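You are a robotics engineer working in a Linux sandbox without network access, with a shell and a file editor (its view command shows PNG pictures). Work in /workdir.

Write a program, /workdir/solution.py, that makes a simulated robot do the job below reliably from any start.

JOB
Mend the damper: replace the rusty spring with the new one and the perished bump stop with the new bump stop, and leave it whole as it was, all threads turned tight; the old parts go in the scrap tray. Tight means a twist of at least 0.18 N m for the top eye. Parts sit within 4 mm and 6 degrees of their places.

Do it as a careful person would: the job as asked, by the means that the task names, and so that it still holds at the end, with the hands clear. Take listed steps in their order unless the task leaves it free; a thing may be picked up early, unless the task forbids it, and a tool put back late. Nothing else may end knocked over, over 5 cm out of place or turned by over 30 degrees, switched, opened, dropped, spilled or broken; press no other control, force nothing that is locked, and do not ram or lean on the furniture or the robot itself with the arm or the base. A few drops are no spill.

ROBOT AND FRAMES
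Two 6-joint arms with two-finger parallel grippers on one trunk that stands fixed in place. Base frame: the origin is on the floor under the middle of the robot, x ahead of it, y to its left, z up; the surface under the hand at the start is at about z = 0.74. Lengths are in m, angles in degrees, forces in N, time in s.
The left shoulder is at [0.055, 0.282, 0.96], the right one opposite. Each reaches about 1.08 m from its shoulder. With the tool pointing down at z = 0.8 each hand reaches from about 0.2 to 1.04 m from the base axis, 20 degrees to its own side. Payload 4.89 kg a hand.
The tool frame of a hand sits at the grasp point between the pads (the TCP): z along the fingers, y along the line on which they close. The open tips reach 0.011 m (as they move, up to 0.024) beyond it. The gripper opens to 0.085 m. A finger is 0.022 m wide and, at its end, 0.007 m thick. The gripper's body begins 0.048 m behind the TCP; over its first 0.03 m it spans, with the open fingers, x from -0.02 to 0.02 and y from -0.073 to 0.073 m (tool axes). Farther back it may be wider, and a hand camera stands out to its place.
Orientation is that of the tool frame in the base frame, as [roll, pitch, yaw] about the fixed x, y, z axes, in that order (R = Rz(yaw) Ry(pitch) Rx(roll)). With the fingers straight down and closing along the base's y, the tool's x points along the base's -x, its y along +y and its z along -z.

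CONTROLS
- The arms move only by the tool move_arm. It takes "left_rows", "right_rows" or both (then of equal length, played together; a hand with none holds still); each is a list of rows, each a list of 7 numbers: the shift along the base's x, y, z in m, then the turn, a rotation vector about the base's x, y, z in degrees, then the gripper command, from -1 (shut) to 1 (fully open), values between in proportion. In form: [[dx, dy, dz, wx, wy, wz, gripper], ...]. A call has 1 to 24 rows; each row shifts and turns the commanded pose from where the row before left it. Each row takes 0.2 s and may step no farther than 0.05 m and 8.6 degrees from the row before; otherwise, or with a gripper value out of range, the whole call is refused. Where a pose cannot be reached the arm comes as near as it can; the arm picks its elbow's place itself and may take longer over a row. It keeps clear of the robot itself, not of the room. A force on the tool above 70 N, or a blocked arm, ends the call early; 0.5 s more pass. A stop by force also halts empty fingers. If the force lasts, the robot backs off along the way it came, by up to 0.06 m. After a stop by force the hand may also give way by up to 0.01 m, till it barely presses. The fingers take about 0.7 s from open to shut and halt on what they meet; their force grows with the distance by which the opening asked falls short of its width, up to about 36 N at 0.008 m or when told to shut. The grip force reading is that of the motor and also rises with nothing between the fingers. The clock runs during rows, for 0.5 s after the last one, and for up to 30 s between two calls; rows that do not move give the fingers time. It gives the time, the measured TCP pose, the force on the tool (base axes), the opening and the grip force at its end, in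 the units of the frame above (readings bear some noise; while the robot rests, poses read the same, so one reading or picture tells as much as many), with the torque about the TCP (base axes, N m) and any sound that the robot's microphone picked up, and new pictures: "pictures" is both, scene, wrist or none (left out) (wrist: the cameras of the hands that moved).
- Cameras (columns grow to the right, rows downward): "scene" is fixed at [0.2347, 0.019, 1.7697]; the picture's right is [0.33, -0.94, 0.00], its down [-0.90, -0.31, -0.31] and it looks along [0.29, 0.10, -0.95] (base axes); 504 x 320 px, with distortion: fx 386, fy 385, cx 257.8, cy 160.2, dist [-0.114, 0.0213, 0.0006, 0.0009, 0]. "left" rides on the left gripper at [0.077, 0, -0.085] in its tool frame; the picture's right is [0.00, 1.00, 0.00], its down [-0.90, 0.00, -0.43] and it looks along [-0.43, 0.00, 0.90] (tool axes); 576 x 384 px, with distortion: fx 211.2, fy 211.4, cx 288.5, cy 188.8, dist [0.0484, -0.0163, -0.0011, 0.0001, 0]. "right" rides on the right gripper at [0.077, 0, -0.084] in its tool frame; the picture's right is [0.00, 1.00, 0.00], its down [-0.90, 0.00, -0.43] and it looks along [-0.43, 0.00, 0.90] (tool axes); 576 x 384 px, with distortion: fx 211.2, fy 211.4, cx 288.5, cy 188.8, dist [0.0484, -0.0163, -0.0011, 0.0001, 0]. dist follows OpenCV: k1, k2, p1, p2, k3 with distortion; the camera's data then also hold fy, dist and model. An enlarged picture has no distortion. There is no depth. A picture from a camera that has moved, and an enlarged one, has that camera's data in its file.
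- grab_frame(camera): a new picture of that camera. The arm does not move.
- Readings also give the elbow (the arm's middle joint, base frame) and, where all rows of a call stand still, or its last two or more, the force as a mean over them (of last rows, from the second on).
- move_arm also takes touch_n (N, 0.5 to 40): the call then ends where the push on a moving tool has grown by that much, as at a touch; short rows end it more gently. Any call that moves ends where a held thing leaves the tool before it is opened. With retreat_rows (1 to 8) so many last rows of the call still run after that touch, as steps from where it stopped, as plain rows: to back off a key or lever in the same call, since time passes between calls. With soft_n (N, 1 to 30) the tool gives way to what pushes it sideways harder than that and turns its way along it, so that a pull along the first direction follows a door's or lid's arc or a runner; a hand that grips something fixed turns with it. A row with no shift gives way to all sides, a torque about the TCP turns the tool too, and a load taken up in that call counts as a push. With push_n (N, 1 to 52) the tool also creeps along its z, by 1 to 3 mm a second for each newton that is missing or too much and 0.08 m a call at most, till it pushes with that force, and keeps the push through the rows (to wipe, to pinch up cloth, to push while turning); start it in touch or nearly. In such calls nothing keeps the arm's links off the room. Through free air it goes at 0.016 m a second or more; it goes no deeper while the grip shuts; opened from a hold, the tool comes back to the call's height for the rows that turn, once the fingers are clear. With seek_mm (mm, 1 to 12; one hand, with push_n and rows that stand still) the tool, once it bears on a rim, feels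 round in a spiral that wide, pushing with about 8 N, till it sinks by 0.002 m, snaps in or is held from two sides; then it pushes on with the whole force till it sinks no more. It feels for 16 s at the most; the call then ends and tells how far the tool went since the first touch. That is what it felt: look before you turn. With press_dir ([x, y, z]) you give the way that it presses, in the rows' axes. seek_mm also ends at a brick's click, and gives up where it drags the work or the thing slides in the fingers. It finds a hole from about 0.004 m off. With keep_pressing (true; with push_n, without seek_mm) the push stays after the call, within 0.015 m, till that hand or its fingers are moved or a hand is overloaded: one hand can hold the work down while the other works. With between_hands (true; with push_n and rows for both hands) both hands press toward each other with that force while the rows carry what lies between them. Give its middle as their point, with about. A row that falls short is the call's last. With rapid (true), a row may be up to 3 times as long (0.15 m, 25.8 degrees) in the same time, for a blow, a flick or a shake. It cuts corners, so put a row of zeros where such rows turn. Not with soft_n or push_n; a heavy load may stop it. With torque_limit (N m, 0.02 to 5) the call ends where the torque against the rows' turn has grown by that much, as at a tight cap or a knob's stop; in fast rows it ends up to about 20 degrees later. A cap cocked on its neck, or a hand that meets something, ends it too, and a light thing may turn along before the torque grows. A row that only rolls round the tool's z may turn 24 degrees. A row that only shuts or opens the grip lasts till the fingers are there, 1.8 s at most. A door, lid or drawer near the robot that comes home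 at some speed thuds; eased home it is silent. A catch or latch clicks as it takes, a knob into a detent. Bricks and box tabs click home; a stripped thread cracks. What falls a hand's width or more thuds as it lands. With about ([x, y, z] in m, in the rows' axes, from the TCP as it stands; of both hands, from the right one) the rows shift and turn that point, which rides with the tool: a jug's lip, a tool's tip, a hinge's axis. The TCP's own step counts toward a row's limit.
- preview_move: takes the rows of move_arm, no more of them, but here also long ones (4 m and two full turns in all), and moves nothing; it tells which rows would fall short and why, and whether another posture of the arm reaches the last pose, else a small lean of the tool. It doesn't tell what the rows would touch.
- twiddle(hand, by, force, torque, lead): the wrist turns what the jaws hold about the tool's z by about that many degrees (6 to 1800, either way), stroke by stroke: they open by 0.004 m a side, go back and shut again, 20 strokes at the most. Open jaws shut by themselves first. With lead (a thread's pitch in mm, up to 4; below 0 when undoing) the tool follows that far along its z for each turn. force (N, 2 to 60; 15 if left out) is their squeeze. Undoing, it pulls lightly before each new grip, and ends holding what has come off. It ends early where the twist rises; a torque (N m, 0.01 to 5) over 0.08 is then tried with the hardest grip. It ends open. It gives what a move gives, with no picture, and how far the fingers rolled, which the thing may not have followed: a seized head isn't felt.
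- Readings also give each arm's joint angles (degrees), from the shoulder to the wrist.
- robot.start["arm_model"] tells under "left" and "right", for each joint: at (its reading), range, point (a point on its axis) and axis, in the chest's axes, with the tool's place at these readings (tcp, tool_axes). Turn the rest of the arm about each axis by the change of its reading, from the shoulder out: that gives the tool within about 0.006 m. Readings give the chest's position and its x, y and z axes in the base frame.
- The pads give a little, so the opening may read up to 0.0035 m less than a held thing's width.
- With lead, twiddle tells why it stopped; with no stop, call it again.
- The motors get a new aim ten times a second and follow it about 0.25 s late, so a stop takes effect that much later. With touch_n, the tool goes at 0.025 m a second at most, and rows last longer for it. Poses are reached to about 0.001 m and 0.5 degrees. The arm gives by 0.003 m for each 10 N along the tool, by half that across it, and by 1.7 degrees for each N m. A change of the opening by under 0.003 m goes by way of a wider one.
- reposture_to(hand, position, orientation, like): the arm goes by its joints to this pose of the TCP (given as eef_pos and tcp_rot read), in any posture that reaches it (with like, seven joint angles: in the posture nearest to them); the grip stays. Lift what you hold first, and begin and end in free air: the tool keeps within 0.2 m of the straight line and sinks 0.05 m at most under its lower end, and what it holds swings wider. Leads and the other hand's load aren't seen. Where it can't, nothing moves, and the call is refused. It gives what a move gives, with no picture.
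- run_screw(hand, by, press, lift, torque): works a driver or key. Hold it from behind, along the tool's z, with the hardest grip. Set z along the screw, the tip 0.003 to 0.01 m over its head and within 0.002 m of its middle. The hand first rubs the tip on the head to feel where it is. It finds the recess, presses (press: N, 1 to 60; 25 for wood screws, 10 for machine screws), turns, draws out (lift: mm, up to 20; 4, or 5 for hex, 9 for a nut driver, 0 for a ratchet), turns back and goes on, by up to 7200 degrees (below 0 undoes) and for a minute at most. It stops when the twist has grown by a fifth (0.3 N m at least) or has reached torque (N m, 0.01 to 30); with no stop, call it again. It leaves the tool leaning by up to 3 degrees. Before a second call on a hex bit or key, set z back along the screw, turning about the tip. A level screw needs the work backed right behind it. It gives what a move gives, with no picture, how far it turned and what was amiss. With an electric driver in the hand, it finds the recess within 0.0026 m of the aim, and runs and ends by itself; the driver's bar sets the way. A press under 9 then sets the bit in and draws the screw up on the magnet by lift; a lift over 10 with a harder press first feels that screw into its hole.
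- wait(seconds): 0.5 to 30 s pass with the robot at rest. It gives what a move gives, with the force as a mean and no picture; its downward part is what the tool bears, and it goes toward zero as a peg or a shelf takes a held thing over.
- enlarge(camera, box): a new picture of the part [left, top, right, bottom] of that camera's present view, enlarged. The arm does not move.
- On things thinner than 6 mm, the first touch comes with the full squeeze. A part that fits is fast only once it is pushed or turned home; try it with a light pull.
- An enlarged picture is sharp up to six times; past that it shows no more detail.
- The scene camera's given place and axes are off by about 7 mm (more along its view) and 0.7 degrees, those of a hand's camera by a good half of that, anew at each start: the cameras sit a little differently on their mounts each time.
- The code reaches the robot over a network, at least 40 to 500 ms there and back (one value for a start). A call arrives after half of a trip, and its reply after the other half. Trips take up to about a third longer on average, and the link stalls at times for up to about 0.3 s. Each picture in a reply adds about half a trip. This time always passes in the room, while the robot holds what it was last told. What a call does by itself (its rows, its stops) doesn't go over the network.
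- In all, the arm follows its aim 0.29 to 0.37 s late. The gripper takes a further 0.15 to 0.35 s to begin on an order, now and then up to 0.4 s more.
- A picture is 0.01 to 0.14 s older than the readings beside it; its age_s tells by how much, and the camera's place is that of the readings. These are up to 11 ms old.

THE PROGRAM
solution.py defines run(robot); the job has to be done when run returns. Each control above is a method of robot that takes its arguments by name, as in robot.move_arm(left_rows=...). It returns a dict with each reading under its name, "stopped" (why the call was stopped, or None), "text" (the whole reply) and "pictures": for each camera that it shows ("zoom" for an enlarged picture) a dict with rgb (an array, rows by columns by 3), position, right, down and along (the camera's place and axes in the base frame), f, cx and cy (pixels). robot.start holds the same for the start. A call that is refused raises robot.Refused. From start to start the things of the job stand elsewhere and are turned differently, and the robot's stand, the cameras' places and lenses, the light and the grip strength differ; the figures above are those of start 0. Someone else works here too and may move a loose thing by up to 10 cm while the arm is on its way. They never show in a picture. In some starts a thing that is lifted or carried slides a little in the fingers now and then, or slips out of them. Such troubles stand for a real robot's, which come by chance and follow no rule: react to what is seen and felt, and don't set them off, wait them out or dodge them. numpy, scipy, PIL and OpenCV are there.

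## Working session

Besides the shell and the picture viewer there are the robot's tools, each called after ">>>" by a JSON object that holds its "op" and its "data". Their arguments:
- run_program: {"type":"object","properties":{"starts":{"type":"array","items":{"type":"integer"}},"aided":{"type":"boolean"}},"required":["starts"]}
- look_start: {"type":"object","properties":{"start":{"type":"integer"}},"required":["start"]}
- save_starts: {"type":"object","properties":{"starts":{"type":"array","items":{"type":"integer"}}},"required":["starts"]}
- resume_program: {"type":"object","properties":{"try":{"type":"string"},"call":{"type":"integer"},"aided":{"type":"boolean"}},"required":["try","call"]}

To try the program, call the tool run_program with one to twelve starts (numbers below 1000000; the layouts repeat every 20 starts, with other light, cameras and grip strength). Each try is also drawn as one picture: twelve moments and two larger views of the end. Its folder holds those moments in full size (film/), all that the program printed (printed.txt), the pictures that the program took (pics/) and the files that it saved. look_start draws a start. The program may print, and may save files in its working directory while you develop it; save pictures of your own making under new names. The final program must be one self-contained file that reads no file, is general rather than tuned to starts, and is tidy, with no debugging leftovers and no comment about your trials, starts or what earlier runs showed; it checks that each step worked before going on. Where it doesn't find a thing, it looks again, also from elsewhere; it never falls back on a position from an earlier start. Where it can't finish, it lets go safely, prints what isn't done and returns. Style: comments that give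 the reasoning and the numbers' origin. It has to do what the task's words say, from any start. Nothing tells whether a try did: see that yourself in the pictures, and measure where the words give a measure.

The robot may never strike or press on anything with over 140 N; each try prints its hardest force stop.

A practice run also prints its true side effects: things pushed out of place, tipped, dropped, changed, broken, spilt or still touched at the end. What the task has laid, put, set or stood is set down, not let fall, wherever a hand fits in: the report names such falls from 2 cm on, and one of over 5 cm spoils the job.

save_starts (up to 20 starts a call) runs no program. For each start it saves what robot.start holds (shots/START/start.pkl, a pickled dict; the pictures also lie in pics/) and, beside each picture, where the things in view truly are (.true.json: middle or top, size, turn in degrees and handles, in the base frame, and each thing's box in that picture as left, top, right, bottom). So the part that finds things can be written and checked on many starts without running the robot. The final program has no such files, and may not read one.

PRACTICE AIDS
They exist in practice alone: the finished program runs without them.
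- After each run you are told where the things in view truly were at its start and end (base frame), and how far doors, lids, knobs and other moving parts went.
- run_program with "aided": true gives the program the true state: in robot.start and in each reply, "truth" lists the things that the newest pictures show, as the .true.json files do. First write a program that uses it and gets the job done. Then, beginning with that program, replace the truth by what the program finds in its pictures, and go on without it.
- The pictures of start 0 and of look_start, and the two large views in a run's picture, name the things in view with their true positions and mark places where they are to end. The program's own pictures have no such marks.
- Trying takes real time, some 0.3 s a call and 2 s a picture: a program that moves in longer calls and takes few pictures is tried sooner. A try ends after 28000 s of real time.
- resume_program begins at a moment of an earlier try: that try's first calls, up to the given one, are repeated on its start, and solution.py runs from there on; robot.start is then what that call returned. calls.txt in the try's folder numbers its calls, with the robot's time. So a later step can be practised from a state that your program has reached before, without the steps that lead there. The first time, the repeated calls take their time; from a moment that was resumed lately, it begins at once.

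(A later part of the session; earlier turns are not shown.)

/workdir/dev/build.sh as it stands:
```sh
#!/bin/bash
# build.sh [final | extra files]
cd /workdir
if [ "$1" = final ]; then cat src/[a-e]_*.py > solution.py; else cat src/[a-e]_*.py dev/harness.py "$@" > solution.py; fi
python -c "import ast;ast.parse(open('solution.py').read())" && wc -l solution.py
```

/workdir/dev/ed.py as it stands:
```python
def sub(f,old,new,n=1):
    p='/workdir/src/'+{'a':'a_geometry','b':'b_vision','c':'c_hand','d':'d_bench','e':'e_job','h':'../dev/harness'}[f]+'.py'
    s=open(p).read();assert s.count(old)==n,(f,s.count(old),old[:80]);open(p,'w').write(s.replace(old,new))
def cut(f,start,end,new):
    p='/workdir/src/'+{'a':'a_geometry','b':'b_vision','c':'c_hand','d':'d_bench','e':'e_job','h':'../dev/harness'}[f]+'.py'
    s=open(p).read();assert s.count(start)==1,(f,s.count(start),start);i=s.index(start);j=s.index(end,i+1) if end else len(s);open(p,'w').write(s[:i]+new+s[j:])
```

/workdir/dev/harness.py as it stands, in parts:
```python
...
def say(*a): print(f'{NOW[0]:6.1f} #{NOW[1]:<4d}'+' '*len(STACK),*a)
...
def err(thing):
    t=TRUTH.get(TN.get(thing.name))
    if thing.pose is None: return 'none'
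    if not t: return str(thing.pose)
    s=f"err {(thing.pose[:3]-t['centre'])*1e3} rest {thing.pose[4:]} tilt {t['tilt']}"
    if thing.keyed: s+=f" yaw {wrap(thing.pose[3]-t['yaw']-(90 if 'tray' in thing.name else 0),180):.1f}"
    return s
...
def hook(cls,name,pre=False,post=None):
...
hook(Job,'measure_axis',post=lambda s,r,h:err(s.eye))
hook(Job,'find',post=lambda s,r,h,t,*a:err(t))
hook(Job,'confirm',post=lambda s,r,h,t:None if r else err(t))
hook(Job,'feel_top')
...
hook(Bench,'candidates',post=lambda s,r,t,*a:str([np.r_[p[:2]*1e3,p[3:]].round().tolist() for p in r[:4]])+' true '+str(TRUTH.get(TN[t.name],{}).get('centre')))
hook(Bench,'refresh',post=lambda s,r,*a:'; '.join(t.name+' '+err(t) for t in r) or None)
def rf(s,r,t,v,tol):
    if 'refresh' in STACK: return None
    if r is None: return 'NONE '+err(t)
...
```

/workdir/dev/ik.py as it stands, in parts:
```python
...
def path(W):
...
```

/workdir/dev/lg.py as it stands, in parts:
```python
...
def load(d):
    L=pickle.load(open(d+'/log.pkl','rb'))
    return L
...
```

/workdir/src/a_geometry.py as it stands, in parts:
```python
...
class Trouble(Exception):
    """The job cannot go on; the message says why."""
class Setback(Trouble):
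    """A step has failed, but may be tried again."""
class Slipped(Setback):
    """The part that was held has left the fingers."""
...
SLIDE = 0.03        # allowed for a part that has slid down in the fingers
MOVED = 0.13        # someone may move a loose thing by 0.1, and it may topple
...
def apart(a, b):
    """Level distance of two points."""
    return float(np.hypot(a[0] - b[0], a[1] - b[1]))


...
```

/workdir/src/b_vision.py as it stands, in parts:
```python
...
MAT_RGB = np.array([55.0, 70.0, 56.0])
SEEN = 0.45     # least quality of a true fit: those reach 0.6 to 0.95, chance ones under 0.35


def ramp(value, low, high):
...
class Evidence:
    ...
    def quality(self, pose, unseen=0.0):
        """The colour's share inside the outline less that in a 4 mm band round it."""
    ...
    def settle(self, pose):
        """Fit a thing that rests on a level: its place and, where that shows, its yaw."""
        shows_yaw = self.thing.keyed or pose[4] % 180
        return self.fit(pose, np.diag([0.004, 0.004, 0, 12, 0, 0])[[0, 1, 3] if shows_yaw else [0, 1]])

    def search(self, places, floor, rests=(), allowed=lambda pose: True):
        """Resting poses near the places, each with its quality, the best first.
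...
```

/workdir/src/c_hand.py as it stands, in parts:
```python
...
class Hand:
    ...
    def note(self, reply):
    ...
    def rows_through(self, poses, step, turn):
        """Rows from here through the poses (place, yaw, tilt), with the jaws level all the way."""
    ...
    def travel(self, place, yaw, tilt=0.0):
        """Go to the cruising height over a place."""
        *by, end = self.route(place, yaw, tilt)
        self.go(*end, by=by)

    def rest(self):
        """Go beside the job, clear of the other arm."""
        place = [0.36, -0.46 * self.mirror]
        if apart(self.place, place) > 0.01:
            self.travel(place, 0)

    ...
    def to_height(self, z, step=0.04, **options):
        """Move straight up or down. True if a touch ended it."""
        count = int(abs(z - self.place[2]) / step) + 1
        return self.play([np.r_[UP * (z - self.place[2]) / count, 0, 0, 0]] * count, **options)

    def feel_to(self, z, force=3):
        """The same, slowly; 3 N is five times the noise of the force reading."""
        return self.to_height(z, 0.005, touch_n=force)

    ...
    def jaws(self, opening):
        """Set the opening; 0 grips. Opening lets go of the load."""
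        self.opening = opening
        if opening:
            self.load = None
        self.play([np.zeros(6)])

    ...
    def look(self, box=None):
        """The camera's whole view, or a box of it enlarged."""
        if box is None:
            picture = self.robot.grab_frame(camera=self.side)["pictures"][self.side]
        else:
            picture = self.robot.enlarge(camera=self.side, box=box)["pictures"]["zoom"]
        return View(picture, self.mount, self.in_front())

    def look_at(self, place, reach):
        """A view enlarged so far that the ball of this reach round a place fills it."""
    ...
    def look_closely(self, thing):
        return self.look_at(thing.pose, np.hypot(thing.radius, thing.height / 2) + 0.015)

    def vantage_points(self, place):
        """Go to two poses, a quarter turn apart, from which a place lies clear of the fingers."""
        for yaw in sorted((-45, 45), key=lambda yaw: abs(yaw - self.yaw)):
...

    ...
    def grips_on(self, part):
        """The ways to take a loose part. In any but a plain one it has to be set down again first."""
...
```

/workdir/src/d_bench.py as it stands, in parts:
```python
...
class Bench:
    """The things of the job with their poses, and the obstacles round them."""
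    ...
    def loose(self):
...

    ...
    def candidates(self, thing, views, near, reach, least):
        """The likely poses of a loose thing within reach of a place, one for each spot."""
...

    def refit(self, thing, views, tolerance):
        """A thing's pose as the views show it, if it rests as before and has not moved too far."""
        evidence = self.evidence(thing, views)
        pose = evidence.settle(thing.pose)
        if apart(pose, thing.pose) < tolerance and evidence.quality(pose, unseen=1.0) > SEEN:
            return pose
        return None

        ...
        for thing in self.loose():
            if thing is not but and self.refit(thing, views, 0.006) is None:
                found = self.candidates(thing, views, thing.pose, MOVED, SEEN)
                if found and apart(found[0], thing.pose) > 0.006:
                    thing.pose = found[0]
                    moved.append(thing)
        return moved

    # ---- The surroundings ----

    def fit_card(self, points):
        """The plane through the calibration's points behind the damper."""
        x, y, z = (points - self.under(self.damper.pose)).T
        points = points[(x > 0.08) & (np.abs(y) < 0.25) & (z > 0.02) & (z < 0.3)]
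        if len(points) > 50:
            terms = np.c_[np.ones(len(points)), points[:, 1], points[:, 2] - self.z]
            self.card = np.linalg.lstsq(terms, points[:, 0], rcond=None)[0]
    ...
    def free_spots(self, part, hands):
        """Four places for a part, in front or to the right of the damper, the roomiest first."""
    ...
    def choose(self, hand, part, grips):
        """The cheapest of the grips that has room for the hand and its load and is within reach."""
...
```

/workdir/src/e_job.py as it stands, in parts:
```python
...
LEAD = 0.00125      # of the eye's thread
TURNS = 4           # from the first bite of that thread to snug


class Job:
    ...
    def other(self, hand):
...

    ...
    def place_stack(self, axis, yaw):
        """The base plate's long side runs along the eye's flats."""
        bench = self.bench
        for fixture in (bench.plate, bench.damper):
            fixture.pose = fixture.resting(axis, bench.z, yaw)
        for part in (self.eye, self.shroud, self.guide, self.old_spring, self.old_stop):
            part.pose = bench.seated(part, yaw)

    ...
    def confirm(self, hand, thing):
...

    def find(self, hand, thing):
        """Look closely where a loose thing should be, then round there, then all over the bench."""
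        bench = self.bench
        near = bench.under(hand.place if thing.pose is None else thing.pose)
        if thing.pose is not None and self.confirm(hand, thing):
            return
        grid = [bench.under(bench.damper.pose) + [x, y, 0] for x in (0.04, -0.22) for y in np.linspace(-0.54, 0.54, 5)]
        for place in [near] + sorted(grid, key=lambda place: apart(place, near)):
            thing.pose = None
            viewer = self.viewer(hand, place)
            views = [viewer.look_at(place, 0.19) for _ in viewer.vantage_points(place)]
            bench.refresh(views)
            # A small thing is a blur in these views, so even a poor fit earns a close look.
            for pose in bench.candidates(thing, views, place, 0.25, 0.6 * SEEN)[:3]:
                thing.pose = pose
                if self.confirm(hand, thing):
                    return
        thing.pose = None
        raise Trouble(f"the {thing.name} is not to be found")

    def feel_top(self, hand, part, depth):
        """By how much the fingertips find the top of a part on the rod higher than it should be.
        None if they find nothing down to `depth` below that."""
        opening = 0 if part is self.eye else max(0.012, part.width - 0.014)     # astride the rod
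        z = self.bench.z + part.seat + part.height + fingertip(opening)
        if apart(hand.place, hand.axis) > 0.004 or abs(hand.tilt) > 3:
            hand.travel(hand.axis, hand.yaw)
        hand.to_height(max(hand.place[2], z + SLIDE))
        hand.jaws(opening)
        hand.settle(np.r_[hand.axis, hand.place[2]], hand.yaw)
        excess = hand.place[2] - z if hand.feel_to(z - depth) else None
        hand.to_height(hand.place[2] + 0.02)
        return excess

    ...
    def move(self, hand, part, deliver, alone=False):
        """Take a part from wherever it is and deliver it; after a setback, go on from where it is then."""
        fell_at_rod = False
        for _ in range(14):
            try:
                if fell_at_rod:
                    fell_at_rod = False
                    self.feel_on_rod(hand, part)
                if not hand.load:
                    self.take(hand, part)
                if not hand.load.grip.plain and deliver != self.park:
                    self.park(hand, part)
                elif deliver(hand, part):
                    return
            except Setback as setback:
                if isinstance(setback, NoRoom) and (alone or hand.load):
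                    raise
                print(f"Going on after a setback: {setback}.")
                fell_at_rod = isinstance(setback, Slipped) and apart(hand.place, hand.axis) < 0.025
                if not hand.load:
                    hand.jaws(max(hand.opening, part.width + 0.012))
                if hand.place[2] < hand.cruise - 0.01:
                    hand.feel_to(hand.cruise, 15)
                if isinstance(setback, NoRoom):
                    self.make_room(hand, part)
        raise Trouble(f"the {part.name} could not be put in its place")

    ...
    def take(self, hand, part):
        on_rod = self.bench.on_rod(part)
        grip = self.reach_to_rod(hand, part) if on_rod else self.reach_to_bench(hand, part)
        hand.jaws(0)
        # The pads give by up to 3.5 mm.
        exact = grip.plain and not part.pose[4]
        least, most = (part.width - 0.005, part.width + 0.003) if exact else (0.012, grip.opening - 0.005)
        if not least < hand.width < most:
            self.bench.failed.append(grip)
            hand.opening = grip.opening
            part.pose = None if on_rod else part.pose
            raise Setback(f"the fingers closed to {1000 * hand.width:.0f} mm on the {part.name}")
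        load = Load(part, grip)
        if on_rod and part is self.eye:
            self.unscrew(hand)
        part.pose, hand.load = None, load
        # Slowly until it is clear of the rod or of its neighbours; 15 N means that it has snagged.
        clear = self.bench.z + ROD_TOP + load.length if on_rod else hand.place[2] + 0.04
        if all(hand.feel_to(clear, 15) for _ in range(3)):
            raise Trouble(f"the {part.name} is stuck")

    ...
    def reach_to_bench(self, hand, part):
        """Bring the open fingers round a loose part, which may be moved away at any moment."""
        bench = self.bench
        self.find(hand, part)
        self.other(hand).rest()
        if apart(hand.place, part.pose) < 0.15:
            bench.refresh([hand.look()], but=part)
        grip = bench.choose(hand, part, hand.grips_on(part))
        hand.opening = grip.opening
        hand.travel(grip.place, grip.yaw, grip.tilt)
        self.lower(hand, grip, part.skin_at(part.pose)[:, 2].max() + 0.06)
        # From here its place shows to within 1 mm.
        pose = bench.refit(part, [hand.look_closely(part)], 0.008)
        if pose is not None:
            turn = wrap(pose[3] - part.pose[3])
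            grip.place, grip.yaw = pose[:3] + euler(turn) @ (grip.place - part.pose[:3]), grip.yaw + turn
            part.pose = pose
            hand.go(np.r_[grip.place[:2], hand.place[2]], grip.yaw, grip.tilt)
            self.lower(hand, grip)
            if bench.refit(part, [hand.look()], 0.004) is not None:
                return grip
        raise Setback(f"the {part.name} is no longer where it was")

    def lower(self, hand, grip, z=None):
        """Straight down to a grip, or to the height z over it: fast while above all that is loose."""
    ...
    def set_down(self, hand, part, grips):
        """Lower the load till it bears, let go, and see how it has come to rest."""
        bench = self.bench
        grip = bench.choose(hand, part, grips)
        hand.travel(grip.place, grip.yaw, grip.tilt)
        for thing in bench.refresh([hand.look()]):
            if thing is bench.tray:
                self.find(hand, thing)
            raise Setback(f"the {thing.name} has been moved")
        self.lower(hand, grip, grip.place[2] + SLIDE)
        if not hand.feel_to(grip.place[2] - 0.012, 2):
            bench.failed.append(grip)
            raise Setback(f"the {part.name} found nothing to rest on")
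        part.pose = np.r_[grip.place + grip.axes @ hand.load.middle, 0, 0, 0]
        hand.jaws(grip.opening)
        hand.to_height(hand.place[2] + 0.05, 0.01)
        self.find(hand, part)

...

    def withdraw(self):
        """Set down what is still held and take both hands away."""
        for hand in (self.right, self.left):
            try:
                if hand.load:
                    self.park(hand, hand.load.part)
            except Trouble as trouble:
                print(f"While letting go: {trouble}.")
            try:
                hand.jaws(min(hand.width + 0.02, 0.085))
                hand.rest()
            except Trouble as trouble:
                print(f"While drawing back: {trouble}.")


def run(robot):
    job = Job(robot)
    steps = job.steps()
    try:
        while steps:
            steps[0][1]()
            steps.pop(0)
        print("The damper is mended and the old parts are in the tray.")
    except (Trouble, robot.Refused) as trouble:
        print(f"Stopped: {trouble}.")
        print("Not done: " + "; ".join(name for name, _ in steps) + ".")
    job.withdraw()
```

View /workdir/pics/v.png

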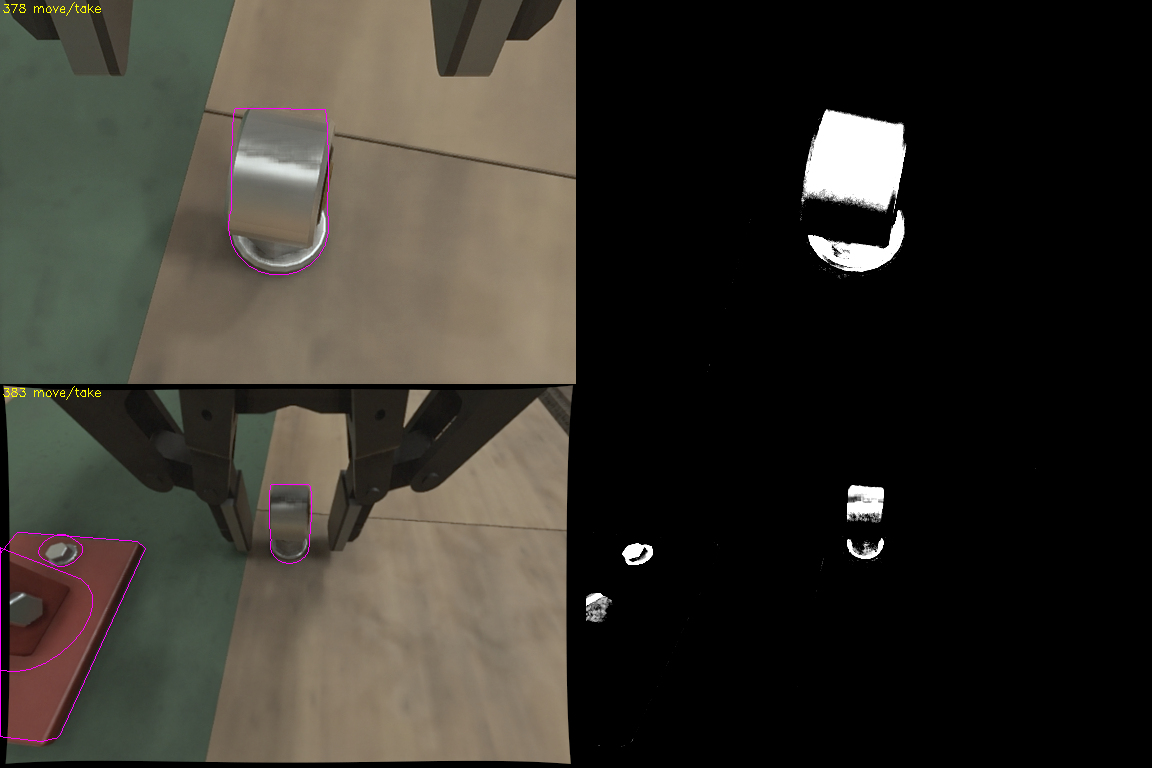

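```bash
cd /workdir && cp -r src dev/src_v2 && cat > /tmp/e1.py <<'E'
import sys;sys.path.insert(0,'/workdir/dev')
from ed import *
cut('d','    def refit(self','    # ---- The surroundings','''    def refit(self, thing, views, tolerance, least=SEEN):
        """A thing's pose as the views show it, if it rests as before and has not moved too far."""
        evidence = self.evidence(thing, views)
        pose = evidence.settle(thing.pose)
        if apart(pose, thing.pose) < tolerance and evidence.quality(pose, unseen=1.0) > least:
            return pose
        return None

    def doubtful(self, views, place, but=None):
        """The loose things round a place that the views do not show where they were last seen."""
        return [thing for thing in self.loose()
                if thing is not but and apart(thing.pose, place) < 0.16 + thing.radius
                and self.refit(thing, views, 0.008) is None]

    def refresh(self, views, place):
        """Follow the things round a place that a falling part has pushed or toppled."""
        for thing in self.doubtful(views, place):
            thing.pose = next(iter(self.candidates(thing, views, thing.pose, MOVED, SEEN)), thing.pose)

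''')
cut('e','    def find(self, hand, thing):','    def feel_top','''    def search(self, hand, thing, places):
        """Look closely where a loose thing should be, then round the places. True once it is found."""
        bench, before = self.bench, thing.pose
        if before is not None and self.confirm(hand, thing):
            return True
        for place in map(bench.under, places):
            thing.pose = None
            viewer = self.viewer(hand, place)
            views = [viewer.look_at(place, 0.19) for _ in viewer.vantage_points(place)]
            bench.refresh(views, place)
            # A small thing is a blur in these views, so even a poor fit earns a close look.
            for pose in bench.candidates(thing, views, place, 0.25, FAINT)[:3]:
                thing.pose = pose
                if self.confirm(hand, thing):
                    return True
        thing.pose = before
        return False

    def find(self, hand, thing):
        """Search the whole bench, from where the thing was last."""
        near = hand.place if thing.pose is None else thing.pose
        grid = [self.bench.damper.pose[:2] + [x, y] for x in (0.04, -0.22) for y in np.linspace(-0.54, 0.54, 5)]
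        if not self.search(hand, thing, [near] + sorted(grid, key=partial(apart, near))):
            raise Trouble(f"the {thing.name} is not to be found")

    def approach(self, hand, part, grips):
        """Choose among the grips and go over that one, making sure that all round it is as it was."""
        grip = self.bench.choose(hand, part, grips)
        hand.opening = 0 if hand.load else grip.opening
        self.other(hand).rest()
        hand.travel(grip.place, grip.yaw, grip.tilt)
        for thing in self.bench.doubtful([hand.look()], grip.place, but=part):
            before = thing.pose
            if self.search(hand, thing, [before]) and apart(before, thing.pose) > 0.008:
                raise Setback(f"the {thing.name} has been moved")
            self.other(hand).rest()
            hand.travel(grip.place, grip.yaw, grip.tilt)
        return grip

''')
cut('e','''        self.find(hand, part)
        self.other(hand).rest()
        if apart(hand.place, part.pose) < 0.15:''','''        self.lower(hand, grip, part.skin_at''','''        self.find(hand, part)
        grip = self.approach(hand, part, hand.grips_on(part))
''')
sub('e','''        pose = bench.refit(part, [hand.look_closely(part)], 0.008)''','''        pose = bench.refit(part, [hand.look_closely(part)], 0.008, FAINT)''')
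sub('e','''[hand.look()], 0.004) is not None''','''[hand.look()], 0.005, FAINT) is not None''')
cut('e','''        bench = self.bench
        grip = bench.choose(hand, part, grips)
        hand.travel''','''        self.lower(hand, grip, grip.place[2] + SLIDE)''','''        grip = self.approach(hand, part, grips)
''')
sub('e','''            bench.failed.append(grip)
            raise Setback(f"the {part.name} found''','''            self.bench.failed.append(grip)
            raise Setback(f"the {part.name} found''')
sub('e','for _ in range(14):','for _ in range(TRIES):')
sub('e','''TURNS = 4           # from the first bite of that thread to snug
''','''TURNS = 4           # from the first bite of that thread to snug
TRIES = 14          # for one part; righting one that has fallen takes up to three
''')
cut('e','    def withdraw(self):','def run(robot)','''    def withdraw(self):
        """Set down what is still held and take both hands away."""
        for hand in (self.right, self.left):
            try:
                if hand.load:
                    hand.travel(self.bench.free_spots(hand.load.part, [hand])[0], hand.yaw)
                    hand.feel_to(self.bench.z)
                hand.jaws(min(hand.width + 0.02, 0.085))
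                hand.rest()
            except Trouble as trouble:
                print(f"While drawing back: {trouble}.")


''')
sub('b','''under 0.35
''','''under 0.35
FAINT = 0.27    # the same for a thing that is small in the picture, or mirrors the bench
''')
sub('h','''hook(Bench,'refresh',post=lambda s,r,*a:'; '.join(t.name+' '+err(t) for t in r) or None)
def rf(s,r,t,v,tol):
    if 'refresh' in STACK: return None''','''hook(Bench,'doubtful',post=lambda s,r,*a:'; '.join(t.name+' '+err(t) for t in r) or None)
QUAL=[0];_poses=Bench.poses
def poses(s,e,p):
    r=_poses(s,e,p);QUAL[0]=' '.join(f'{q:.2f}@{int(x[4])}' for x,q in r[:3]);return r
Bench.poses=poses
def rf(s,r,t,v,tol,*a):
    if 'doubtful' in STACK: return None''')
sub('h',"hook(Job,'find',post=lambda s,r,h,t,*a:err(t))","hook(Job,'search',post=lambda s,r,h,t,*a:err(t)+' q '+QUAL[0])")
sub('h',"None if r else err(t))","None if r else err(t)+' q '+QUAL[0])")
E
python /tmp/e1.py && cat > dev/drops.py <<'E'


# ---- recovery practice (dev only): let go of parts during carries. DROPS = {name: [first carry, second carry]} ----
TRIES=60
RNG=np.random.default_rng(SEED)
def drop(job,hand,part):
    B=job.bench;D=B.damper.pose[:2]
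    r=np.random.default_rng(int(RNG.integers(1e6))+int(abs(hand.mount[3])*1e8))
    to=D+(np.array([r.uniform(-.13,.05),r.uniform(-.2,-.05)]) if hand.side=='right' else np.array([r.uniform(-.08,.05),r.uniform(.05,.18)]))
    if apart(hand.place,D)>.05: hand.travel(to,hand.yaw);to=D
    hand.to_height(hand.cruise)
    rows=hand.rows_through([(np.r_[to,hand.cruise],hand.yaw,hand.tilt)],.04,7)+[np.zeros(6)]*4
    k=int(r.integers(0,max(1,len(rows)-6)));c=min(1,2*(hand.width+.008)/.085-1)
    at=hand.place
    rep=hand.robot.move_arm(**{hand.side+'_rows':[[*map(float,x),float(c) if i>=k else -1.] for i,x in enumerate(rows)]});hand.note(rep)
    say('FORCED DROP',part.name,'from',(at[:2]-D)*1e3,'to',(to-D)*1e3,'row',k,'of',len(rows)-4,'D',D*1e3)
    hand.load=None;hand.robot.wait(seconds=2);raise Slipped(f'the {part.name} was dropped')
_move=Job.move;SEENP={}
def move(job,hand,part,deliver,alone=False):
    if alone: return _move(job,hand,part,deliver,alone)
    i=SEENP[part.name]=SEENP.get(part.name,-1)+1
    left=[(DROPS.get(part.name,[])+[0,0,0])[min(i,2)]]
    if not left[0]: return _move(job,hand,part,deliver)
    def d(h,p):
        if left[0]: left[0]-=1;drop(job,h,p)
        return deliver(h,p)
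    try: _move(job,hand,part,d)
    finally:
        if STOP_AFTER==(part.name,i): Job.steps_left.clear();Job.steps_left.append(0)
Job.move=move
_steps=Job.steps
def steps(job): Job.steps_left=_steps(job);return Job.steps_left
Job.steps=steps
E
cat > /tmp/x.py <<'E'
SEED=1;DROPS={'top eye':[7]};STOP_AFTER=('top eye',0)
E
dev/build.sh /tmp/x.py dev/drops.py
```

```text
1519 solution.py
```

>>> {"op": "run_program", "data": {"starts": [0,1,3,4,6,8,9,11], "aided": true}}

```text
start 0: the program ran to its end; ended at 2279 s after 1124 calls; force stops 0; side effects: none; picture: runs/021_start0/film.png
truly, at the start (base frame, m): new bump stop middle [0.585, -0.142, 0.75], turned -4.0 degrees; new spring middle [0.49, 0.062, 0.799], turned 68.0 degrees; blue shroud middle [0.555, 0.085, 0.893], turned -90.0 degrees; top eye middle [0.555, 0.085, 0.952], turned -90.0 degrees; rusty spring middle [0.555, 0.085, 0.861], turned -90.0 degrees; scrap top [0.546, 0.274, 0.744], turned -52.0 degrees; scrap tray middle [0.546, 0.274, 0.755], turned -52.0 degrees; rubber bush middle [0.475, -0.255, 0.751], turned -90.0 degrees; rubber bush middle [0.533, -0.255, 0.751], turned -90.0 degrees; plug cap middle [0.555, 0.45, 0.764], turned -90.0 degrees
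truly, at the end (base frame, m): new bump stop middle [0.585, -0.142, 0.75], turned -4.0 degrees; new spring middle [0.49, 0.062, 0.799], turned 68.0 degrees; blue shroud middle [0.555, 0.085, 0.893], turned -88.0 degrees; top eye middle [0.421, -0.186, 0.753], turned 79.0 degrees; rusty spring middle [0.555, 0.085, 0.861], turned -88.0 degrees; scrap top [0.546, 0.274, 0.744], turned -52.0 degrees; rubber bush middle [0.475, -0.255, 0.751], turned -90.0 degrees; rubber bush middle [0.533, -0.255, 0.751], turned -90.0 degrees; head nut middle [0.49, 0.44, 0.749], turned -90.0 degrees; head nut middle [0.49, 0.49, 0.749], turned -90.0 degrees; rubber bush middle [0.475, -0.315, 0.751], turned -90.0 degrees; head nut middle [0.49, 0.54, 0.749], turned -90.0 degrees; rubber bush middle [0.533, -0.315, 0.751], turned -90.0 degrees; plug cap middle [0.555, 0.45, 0.764], turned -90.0 degrees; head nut middle [0.49, 0.59, 0.749], turned -90.0 degrees; wheel bearing middle [0.595, -0.25, 0.745], turned -90.0 degrees
re it was.
Going on after a setback: the top eye is no longer where it was.
Going on after a setback: the top eye is no longer where it was.
Going on after a setback: the top eye is no longer where it was.
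Going on after a setback: the top eye is no longer where it was.
Going on after a setback: the top eye is no longer where it was.
Going on after a setback: the top eye is no longer where it was.
Going on after a setback: the top eye is no longer where it was.
Going on after a setback: the top eye is no longer where it was.
Going on after a setback: the top eye is no longer where it was.
Going on after a setback: the top eye is no longer where it was.
Stopped: the top eye could not be put in its place.
Traceback (most recent call last):
During handling of the above exception, another exception occurred:
Traceback (most recent call last):
TypeError: cannot unpack non-iterable int object

start 1: the program ran to its end; ended at 2373 s after 1155 calls; force stops 0; side effects: dp eye was dropped, not set down; picture: runs/021_start1/film.png
truly, at the start (base frame, m): new bump stop middle [0.45, -0.007, 0.75], turned -125.0 degrees; new spring middle [0.658, -0.013, 0.799], turned -31.0 degrees; blue shroud middle [0.555, -0.065, 0.893], turned -90.0 degrees; top eye middle [0.555, -0.065, 0.952], turned -90.0 degrees; rusty spring middle [0.555, -0.065, 0.861], turned -90.0 degrees; scrap top [0.524, 0.112, 0.744], turned -87.0 degrees; plug cap middle [0.555, 0.3, 0.764], turned -90.0 degrees; head nut middle [0.49, 0.29, 0.749], turned -90.0 degrees; scrap tray middle [0.524, 0.112, 0.755], turned -87.0 degrees; reed valve middle [0.635, 0.335, 0.771], turned -90.0 degrees
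truly, at the end (base frame, m): new bump stop middle [0.45, -0.007, 0.75], turned -125.0 degrees; new spring middle [0.658, -0.013, 0.799], turned -31.0 degrees; blue shroud middle [0.555, -0.065, 0.893], turned -87.0 degrees; top eye middle [0.71, -0.317, 0.755], turned 147.0 degrees; rusty spring middle [0.555, -0.065, 0.861], turned -87.0 degrees; scrap top [0.524, 0.112, 0.744], turned -87.0 degrees; damper leaflet middle [0.814, -0.151, 0.873], turned -87.0 degrees; head nut middle [0.49, 0.44, 0.749], turned -90.0 degrees; wheel bearing middle [0.595, -0.4, 0.745], turned -90.0 degrees; head nut middle [0.49, 0.39, 0.749], turned -90.0 degrees; spacer tube middle [0.595, -0.465, 0.757], turned -90.0 degrees; head nut middle [0.49, 0.34, 0.749], turned -90.0 degrees; rubber bush middle [0.533, -0.405, 0.751], turned -90.0 degrees; hollow dowel middle [0.555, 0.425, 0.748], turned -90.0 degrees; head nut middle [0.49, 0.29, 0.749], turned -90.0 degrees; rubber bush middle [0.533, -0.465, 0.751], turned -90.0 degrees
re it was.
Going on after a setback: the top eye is no longer where it was.
Going on after a setback: the top eye is no longer where it was.
Going on after a setback: the top eye is no longer where it was.
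Going on after a setback: the top eye is no longer where it was.
Going on after a setback: the top eye is no longer where it was.
Going on after a setback: the top eye is no longer where it was.
Going on after a setback: the top eye is no longer where it was.
Going on after a setback: the top eye is no longer where it was.
Going on after a setback: the top eye is no longer where it was.
Going on after a setback: the top eye is no longer where it was.
Stopped: the top eye could not be put in its place.
Traceback (most recent call last):
During handling of the above exception, another exception occurred:
Traceback (most recent call last):
TypeError: cannot unpack non-iterable int object

start 3: the program ran to its end; ended at 402 s after 213 calls; force stops 0; side effects: none; picture: runs/021_start3/film.png
truly, at the start (base frame, m): new bump stop middle [0.72, -0.17, 0.75], turned 72.0 degrees; new spring middle [0.657, -0.217, 0.799], turned 131.0 degrees; blue shroud middle [0.605, -0.115, 0.893], turned -90.0 degrees; top eye middle [0.605, -0.115, 0.952], turned -90.0 degrees; rusty spring middle [0.605, -0.115, 0.861], turned -90.0 degrees; scrap top [0.593, 0.078, 0.744], turned -66.0 degrees
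truly, at the end (base frame, m): new spring middle [0.657, -0.217, 0.799], turned 131.0 degrees; blue shroud middle [0.605, -0.115, 0.893], turned -85.0 degrees; top eye middle [0.605, -0.115, 0.957], turned -90.0 degrees; rusty spring middle [0.605, -0.115, 0.861], turned -85.0 degrees; scrap top [0.593, 0.078, 0.744], turned -66.0 degrees; spark plug middle [0.685, 0.355, 0.794], turned -90.0 degrees; hollow dowel middle [0.605, 0.375, 0.748], turned -90.0 degrees; head nut middle [0.54, 0.34, 0.749], turned -90.0 degrees; hollow dowel middle [0.605, 0.315, 0.748], turned -90.0 degrees; rubber bush middle [0.525, -0.455, 0.751], turned -90.0 degrees; reed valve middle [0.685, 0.285, 0.771], turned -90.0 degrees; rubber bush middle [0.525, -0.515, 0.751], turned -90.0 degrees; top end leaflet middle [0.884, 0.535, 0.873], turned -90.0 degrees; head nut middle [0.54, 0.29, 0.749], turned -90.0 degrees; plug cap middle [0.605, 0.25, 0.764], turned -90.0 degrees; rubber bush middle [0.583, -0.455, 0.751], turned -90.0 degrees
Going on after a setback: the top eye was dropped.
Stopped: the top eye is not to be found.
Traceback (most recent call last):
During handling of the above exception, another exception occurred:
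Traceback (most recent call last):
TypeError: cannot unpack non-iterable int object

start 4: the program ran to its end; ended at 2008 s after 984 calls; force stops 0; side effects: none; picture: runs/021_start4/film.png
truly, at the start (base frame, m): new bump stop middle [0.48, -0.027, 0.75], turned -72.0 degrees; new spring middle [0.585, -0.181, 0.799], turned 180.0 degrees; blue shroud middle [0.555, 0.035, 0.893], turned -90.0 degrees; top eye middle [0.555, 0.035, 0.952], turned -90.0 degrees; rusty spring middle [0.555, 0.035, 0.861], turned -90.0 degrees; scrap top [0.526, 0.168, 0.744], turned -61.0 degrees
truly, at the end (base frame, m): new bump stop middle [0.48, -0.027, 0.75], turned -72.0 degrees; new spring middle [0.585, -0.181, 0.799], turned 180.0 degrees; blue shroud middle [0.555, 0.035, 0.893], turned -87.0 degrees; top eye middle [0.377, 0.024, 0.75], turned 96.0 degrees; rusty spring middle [0.555, 0.035, 0.861], turned -87.0 degrees; scrap top [0.526, 0.168, 0.744], turned -61.0 degrees; head nut middle [0.49, 0.44, 0.749], turned -90.0 degrees; head nut middle [0.49, 0.49, 0.749], turned -90.0 degrees; head nut middle [0.49, 0.39, 0.749], turned -90.0 degrees; head nut middle [0.49, 0.54, 0.749], turned -90.0 degrees; plug cap middle [0.555, 0.4, 0.764], turned -90.0 degrees; hollow dowel middle [0.555, 0.465, 0.748], turned -90.0 degrees; hollow dowel middle [0.555, 0.525, 0.748], turned -90.0 degrees; scrap tray middle [0.526, 0.168, 0.755], turned -61.0 degrees; spark plug middle [0.635, 0.505, 0.794], turned -90.0 degrees; reed valve middle [0.635, 0.435, 0.771], turned -90.0 degrees
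re it was.
Going on after a setback: the top eye is no longer where it was.
Going on after a setback: the top eye is no longer where it was.
Going on after a setback: the top eye is no longer where it was.
Going on after a setback: the top eye is no longer where it was.
Going on after a setback: the top eye is no longer where it was.
Going on after a setback: the top eye is no longer where it was.
Going on after a setback: the top eye is no longer where it was.
Going on after a setback: the top eye is no longer where it was.
Going on after a setback: the top eye is no longer where it was.
Going on after a setback: the top eye is no longer where it was.
Stopped: the top eye could not be put in its place.
Traceback (most recent call last):
During handling of the above exception, another exception occurred:
Traceback (most recent call last):
TypeError: cannot unpack non-iterable int object

start 6: the program ran to its end; ended at 2359 s after 1059 calls; force stops 0; side effects: none; picture: runs/021_start6/film.png
truly, at the start (base frame, m): new bump stop middle [0.701, 0.041, 0.75], turned 10.0 degrees; new spring middle [0.687, -0.239, 0.799], turned -157.0 degrees; blue shroud middle [0.605, -0.015, 0.893], turned -90.0 degrees; top eye middle [0.605, -0.015, 0.952], turned -90.0 degrees; rusty spring middle [0.605, -0.015, 0.861], turned -90.0 degrees; scrap top [0.533, 0.132, 0.744], turned -68.0 degrees
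truly, at the end (base frame, m): new bump stop middle [0.701, 0.041, 0.75], turned 10.0 degrees; new spring middle [0.687, -0.239, 0.799], turned -157.0 degrees; blue shroud middle [0.605, -0.015, 0.893], turned -86.0 degrees; top eye middle [0.467, -0.047, 0.75], turned -83.0 degrees; rusty spring middle [0.605, -0.015, 0.861], turned -86.0 degrees; scrap top [0.533, 0.132, 0.744], turned -68.0 degrees; head nut middle [0.54, 0.44, 0.749], turned -90.0 degrees; head nut middle [0.54, 0.49, 0.749], turned -90.0 degrees; head nut middle [0.54, 0.39, 0.749], turned -90.0 degrees; scrap tray middle [0.533, 0.132, 0.755], turned -68.0 degrees; head nut middle [0.54, 0.34, 0.749], turned -90.0 degrees; hollow dowel middle [0.605, 0.475, 0.748], turned -90.0 degrees; hollow dowel middle [0.605, 0.415, 0.748], turned -90.0 degrees; plug cap middle [0.605, 0.35, 0.764], turned -90.0 degrees; spark plug middle [0.685, 0.455, 0.794], turned -90.0 degrees; rubber bush middle [0.525, -0.355, 0.751], turned -90.0 degrees
re it was.
Going on after a setback: the top eye is no longer where it was.
Going on after a setback: the top eye is no longer where it was.
Going on after a setback: the top eye is no longer where it was.
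Going on after a setback: the top eye is no longer where it was.
Going on after a setback: the top eye is no longer where it was.
Going on after a setback: the top eye is no longer where it was.
Going on after a setback: the top eye is no longer where it was.
Going on after a setback: the top eye is no longer where it was.
Going on after a setback: the top eye is no longer where it was.
Going on after a setback: the top eye is no longer where it was.
Stopped: the top eye could not be put in its place.
Traceback (most recent call last):
During handling of the above exception, another exception occurred:
Traceback (most recent call last):
TypeError: cannot unpack non-iterable int object

start 8: the program ran to its end; ended at 2486 s after 1185 calls; force stops 0; side effects: dp eye was dropped, not set down; picture: runs/021_start8/film.png
truly, at the start (base frame, m): new bump stop middle [0.612, -0.147, 0.75], turned -156.0 degrees; new spring middle [0.712, -0.162, 0.799], turned -157.0 degrees; blue shroud middle [0.605, -0.015, 0.893], turned -90.0 degrees; top eye middle [0.605, -0.015, 0.952], turned -90.0 degrees; rusty spring middle [0.605, -0.015, 0.861], turned -90.0 degrees; scrap top [0.525, 0.174, 0.744], turned -85.0 degrees
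truly, at the end (base frame, m): new bump stop middle [0.612, -0.147, 0.75], turned -156.0 degrees; new spring middle [0.712, -0.162, 0.799], turned -157.0 degrees; blue shroud middle [0.605, -0.015, 0.893], turned -86.0 degrees; top eye middle [0.58, -0.101, 0.75], turned 1.0 degrees; rusty spring middle [0.605, -0.015, 0.861], turned -86.0 degrees; scrap top [0.525, 0.174, 0.744], turned -85.0 degrees; head nut middle [0.54, 0.44, 0.749], turned -90.0 degrees; head nut middle [0.54, 0.49, 0.749], turned -90.0 degrees; head nut middle [0.54, 0.39, 0.749], turned -90.0 degrees; damper leaflet middle [0.861, -0.074, 0.873], turned -89.0 degrees; head nut middle [0.54, 0.34, 0.749], turned -90.0 degrees; rubber bush middle [0.583, -0.355, 0.751], turned -90.0 degrees; rubber bush middle [0.525, -0.355, 0.751], turned -90.0 degrees; wheel bearing middle [0.645, -0.35, 0.745], turned -90.0 degrees; hollow dowel middle [0.605, 0.475, 0.748], turned -90.0 degrees; hollow dowel middle [0.605, 0.415, 0.748], turned -90.0 degrees
re it was.
Going on after a setback: the top eye is no longer where it was.
Going on after a setback: the top eye is no longer where it was.
Going on after a setback: the top eye is no longer where it was.
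Going on after a setback: the top eye is no longer where it was.
Going on after a setback: the top eye is no longer where it was.
Going on after a setback: the top eye is no longer where it was.
Going on after a setback: the top eye is no longer where it was.
Going on after a setback: the top eye is no longer where it was.
Going on after a setback: the top eye is no longer where it was.
Going on after a setback: the top eye is no longer where it was.
Stopped: the top eye could not be put in its place.
Traceback (most recent call last):
During handling of the above exception, another exception occurred:
Traceback (most recent call last):
TypeError: cannot unpack non-iterable int object

start 9: the program ran to its end; ended at 2401 s after 1173 calls; force stops 0; side effects: dp eye was dropped, not set down; picture: runs/021_start9/film.png
truly, at the start (base frame, m): new bump stop middle [0.46, 0.003, 0.75], turned 163.0 degrees; new spring middle [0.403, -0.022, 0.799], turned 20.0 degrees; blue shroud middle [0.555, 0.035, 0.893], turned -90.0 degrees; top eye middle [0.555, 0.035, 0.952], turned -90.0 degrees; rusty spring middle [0.555, 0.035, 0.861], turned -90.0 degrees; scrap top [0.532, 0.179, 0.744], turned -107.0 degrees; scrap tray middle [0.532, 0.179, 0.755], turned -107.0 degrees; plug cap middle [0.555, 0.4, 0.764], turned -90.0 degrees; head nut middle [0.49, 0.39, 0.749], turned -90.0 degrees
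truly, at the end (base frame, m): new bump stop middle [0.46, 0.003, 0.75], turned 163.0 degrees; new spring middle [0.4, -0.018, 0.799], turned 25.0 degrees; blue shroud middle [0.555, 0.035, 0.893], turned -89.0 degrees; top eye middle [0.541, -0.104, 0.753], turned -169.0 degrees; rusty spring middle [0.555, 0.035, 0.861], turned -89.0 degrees; scrap top [0.532, 0.179, 0.744], turned -107.0 degrees; head nut middle [0.49, 0.44, 0.749], turned -90.0 degrees; head nut middle [0.49, 0.49, 0.749], turned -90.0 degrees; head nut middle [0.49, 0.39, 0.749], turned -90.0 degrees; plug cap middle [0.555, 0.4, 0.764], turned -90.0 degrees; hollow dowel middle [0.555, 0.465, 0.748], turned -90.0 degrees; rubber bush middle [0.533, -0.305, 0.751], turned -90.0 degrees; rubber bush middle [0.475, -0.305, 0.751], turned -90.0 degrees; hollow dowel middle [0.555, 0.525, 0.748], turned -90.0 degrees; wheel bearing middle [0.595, -0.3, 0.745], turned -90.0 degrees; spark plug middle [0.635, 0.505, 0.794], turned -90.0 degrees
re it was.
Going on after a setback: the top eye is no longer where it was.
Going on after a setback: the top eye is no longer where it was.
Going on after a setback: the top eye is no longer where it was.
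Going on after a setback: the top eye is no longer where it was.
Going on after a setback: the top eye is no longer where it was.
Going on after a setback: the top eye is no longer where it was.
Going on after a setback: the top eye is no longer where it was.
Going on after a setback: the top eye is no longer where it was.
Going on after a setback: the top eye is no longer where it was.
Going on after a setback: the top eye is no longer where it was.
Stopped: the top eye could not be put in its place.
Traceback (most recent call last):
During handling of the above exception, another exception occurred:
Traceback (most recent call last):
TypeError: cannot unpack non-iterable int object

start 11: the program ran to its end; ended at 2433 s after 1204 calls; force stops 0; side effects: dp eye was dropped, not set down; picture: runs/021_start11/film.png
truly, at the start (base frame, m): new bump stop middle [0.466, -0.17, 0.75], turned -140.0 degrees; new spring middle [0.524, -0.181, 0.799], turned 179.0 degrees; blue shroud middle [0.605, -0.115, 0.893], turned -90.0 degrees; top eye middle [0.605, -0.115, 0.952], turned -90.0 degrees; rusty spring middle [0.605, -0.115, 0.861], turned -90.0 degrees; scrap top [0.52, 0.057, 0.744], turned -84.0 degrees
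truly, at the end (base frame, m): new bump stop middle [0.466, -0.17, 0.75], turned -140.0 degrees; new spring middle [0.524, -0.181, 0.799], turned 179.0 degrees; blue shroud middle [0.605, -0.115, 0.893], turned -87.0 degrees; top eye middle [0.616, -0.264, 0.75], turned -163.0 degrees; rusty spring middle [0.605, -0.115, 0.861], turned -87.0 degrees; scrap top [0.52, 0.057, 0.744], turned -84.0 degrees; rubber bush middle [0.583, -0.455, 0.751], turned -90.0 degrees; wheel bearing middle [0.645, -0.45, 0.745], turned -90.0 degrees; head nut middle [0.54, 0.39, 0.749], turned -90.0 degrees; rubber bush middle [0.525, -0.455, 0.751], turned -90.0 degrees; head nut middle [0.54, 0.34, 0.749], turned -90.0 degrees; spacer tube middle [0.645, -0.515, 0.757], turned -90.0 degrees; rubber bush middle [0.583, -0.515, 0.751], turned -90.0 degrees; head nut middle [0.54, 0.29, 0.749], turned -90.0 degrees; rubber bush middle [0.525, -0.515, 0.751], turned -90.0 degrees; hollow dowel middle [0.605, 0.375, 0.748], turned -90.0 degrees
re it was.
Going on after a setback: the top eye is no longer where it was.
Going on after a setback: the top eye is no longer where it was.
Going on after a setback: the top eye is no longer where it was.
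Going on after a setback: the top eye is no longer where it was.
Going on after a setback: the top eye is no longer where it was.
Going on after a setback: the top eye is no longer where it was.
Going on after a setback: the top eye is no longer where it was.
Going on after a setback: the top eye is no longer where it was.
Going on after a setback: the top eye is no longer where it was.
Going on after a setback: the top eye is no longer where it was.
Stopped: the top eye could not be put in its place.
Traceback (most recent call last):
During handling of the above exception, another exception occurred:
Traceback (most recent call last):
TypeError: cannot unpack non-iterable int object
```

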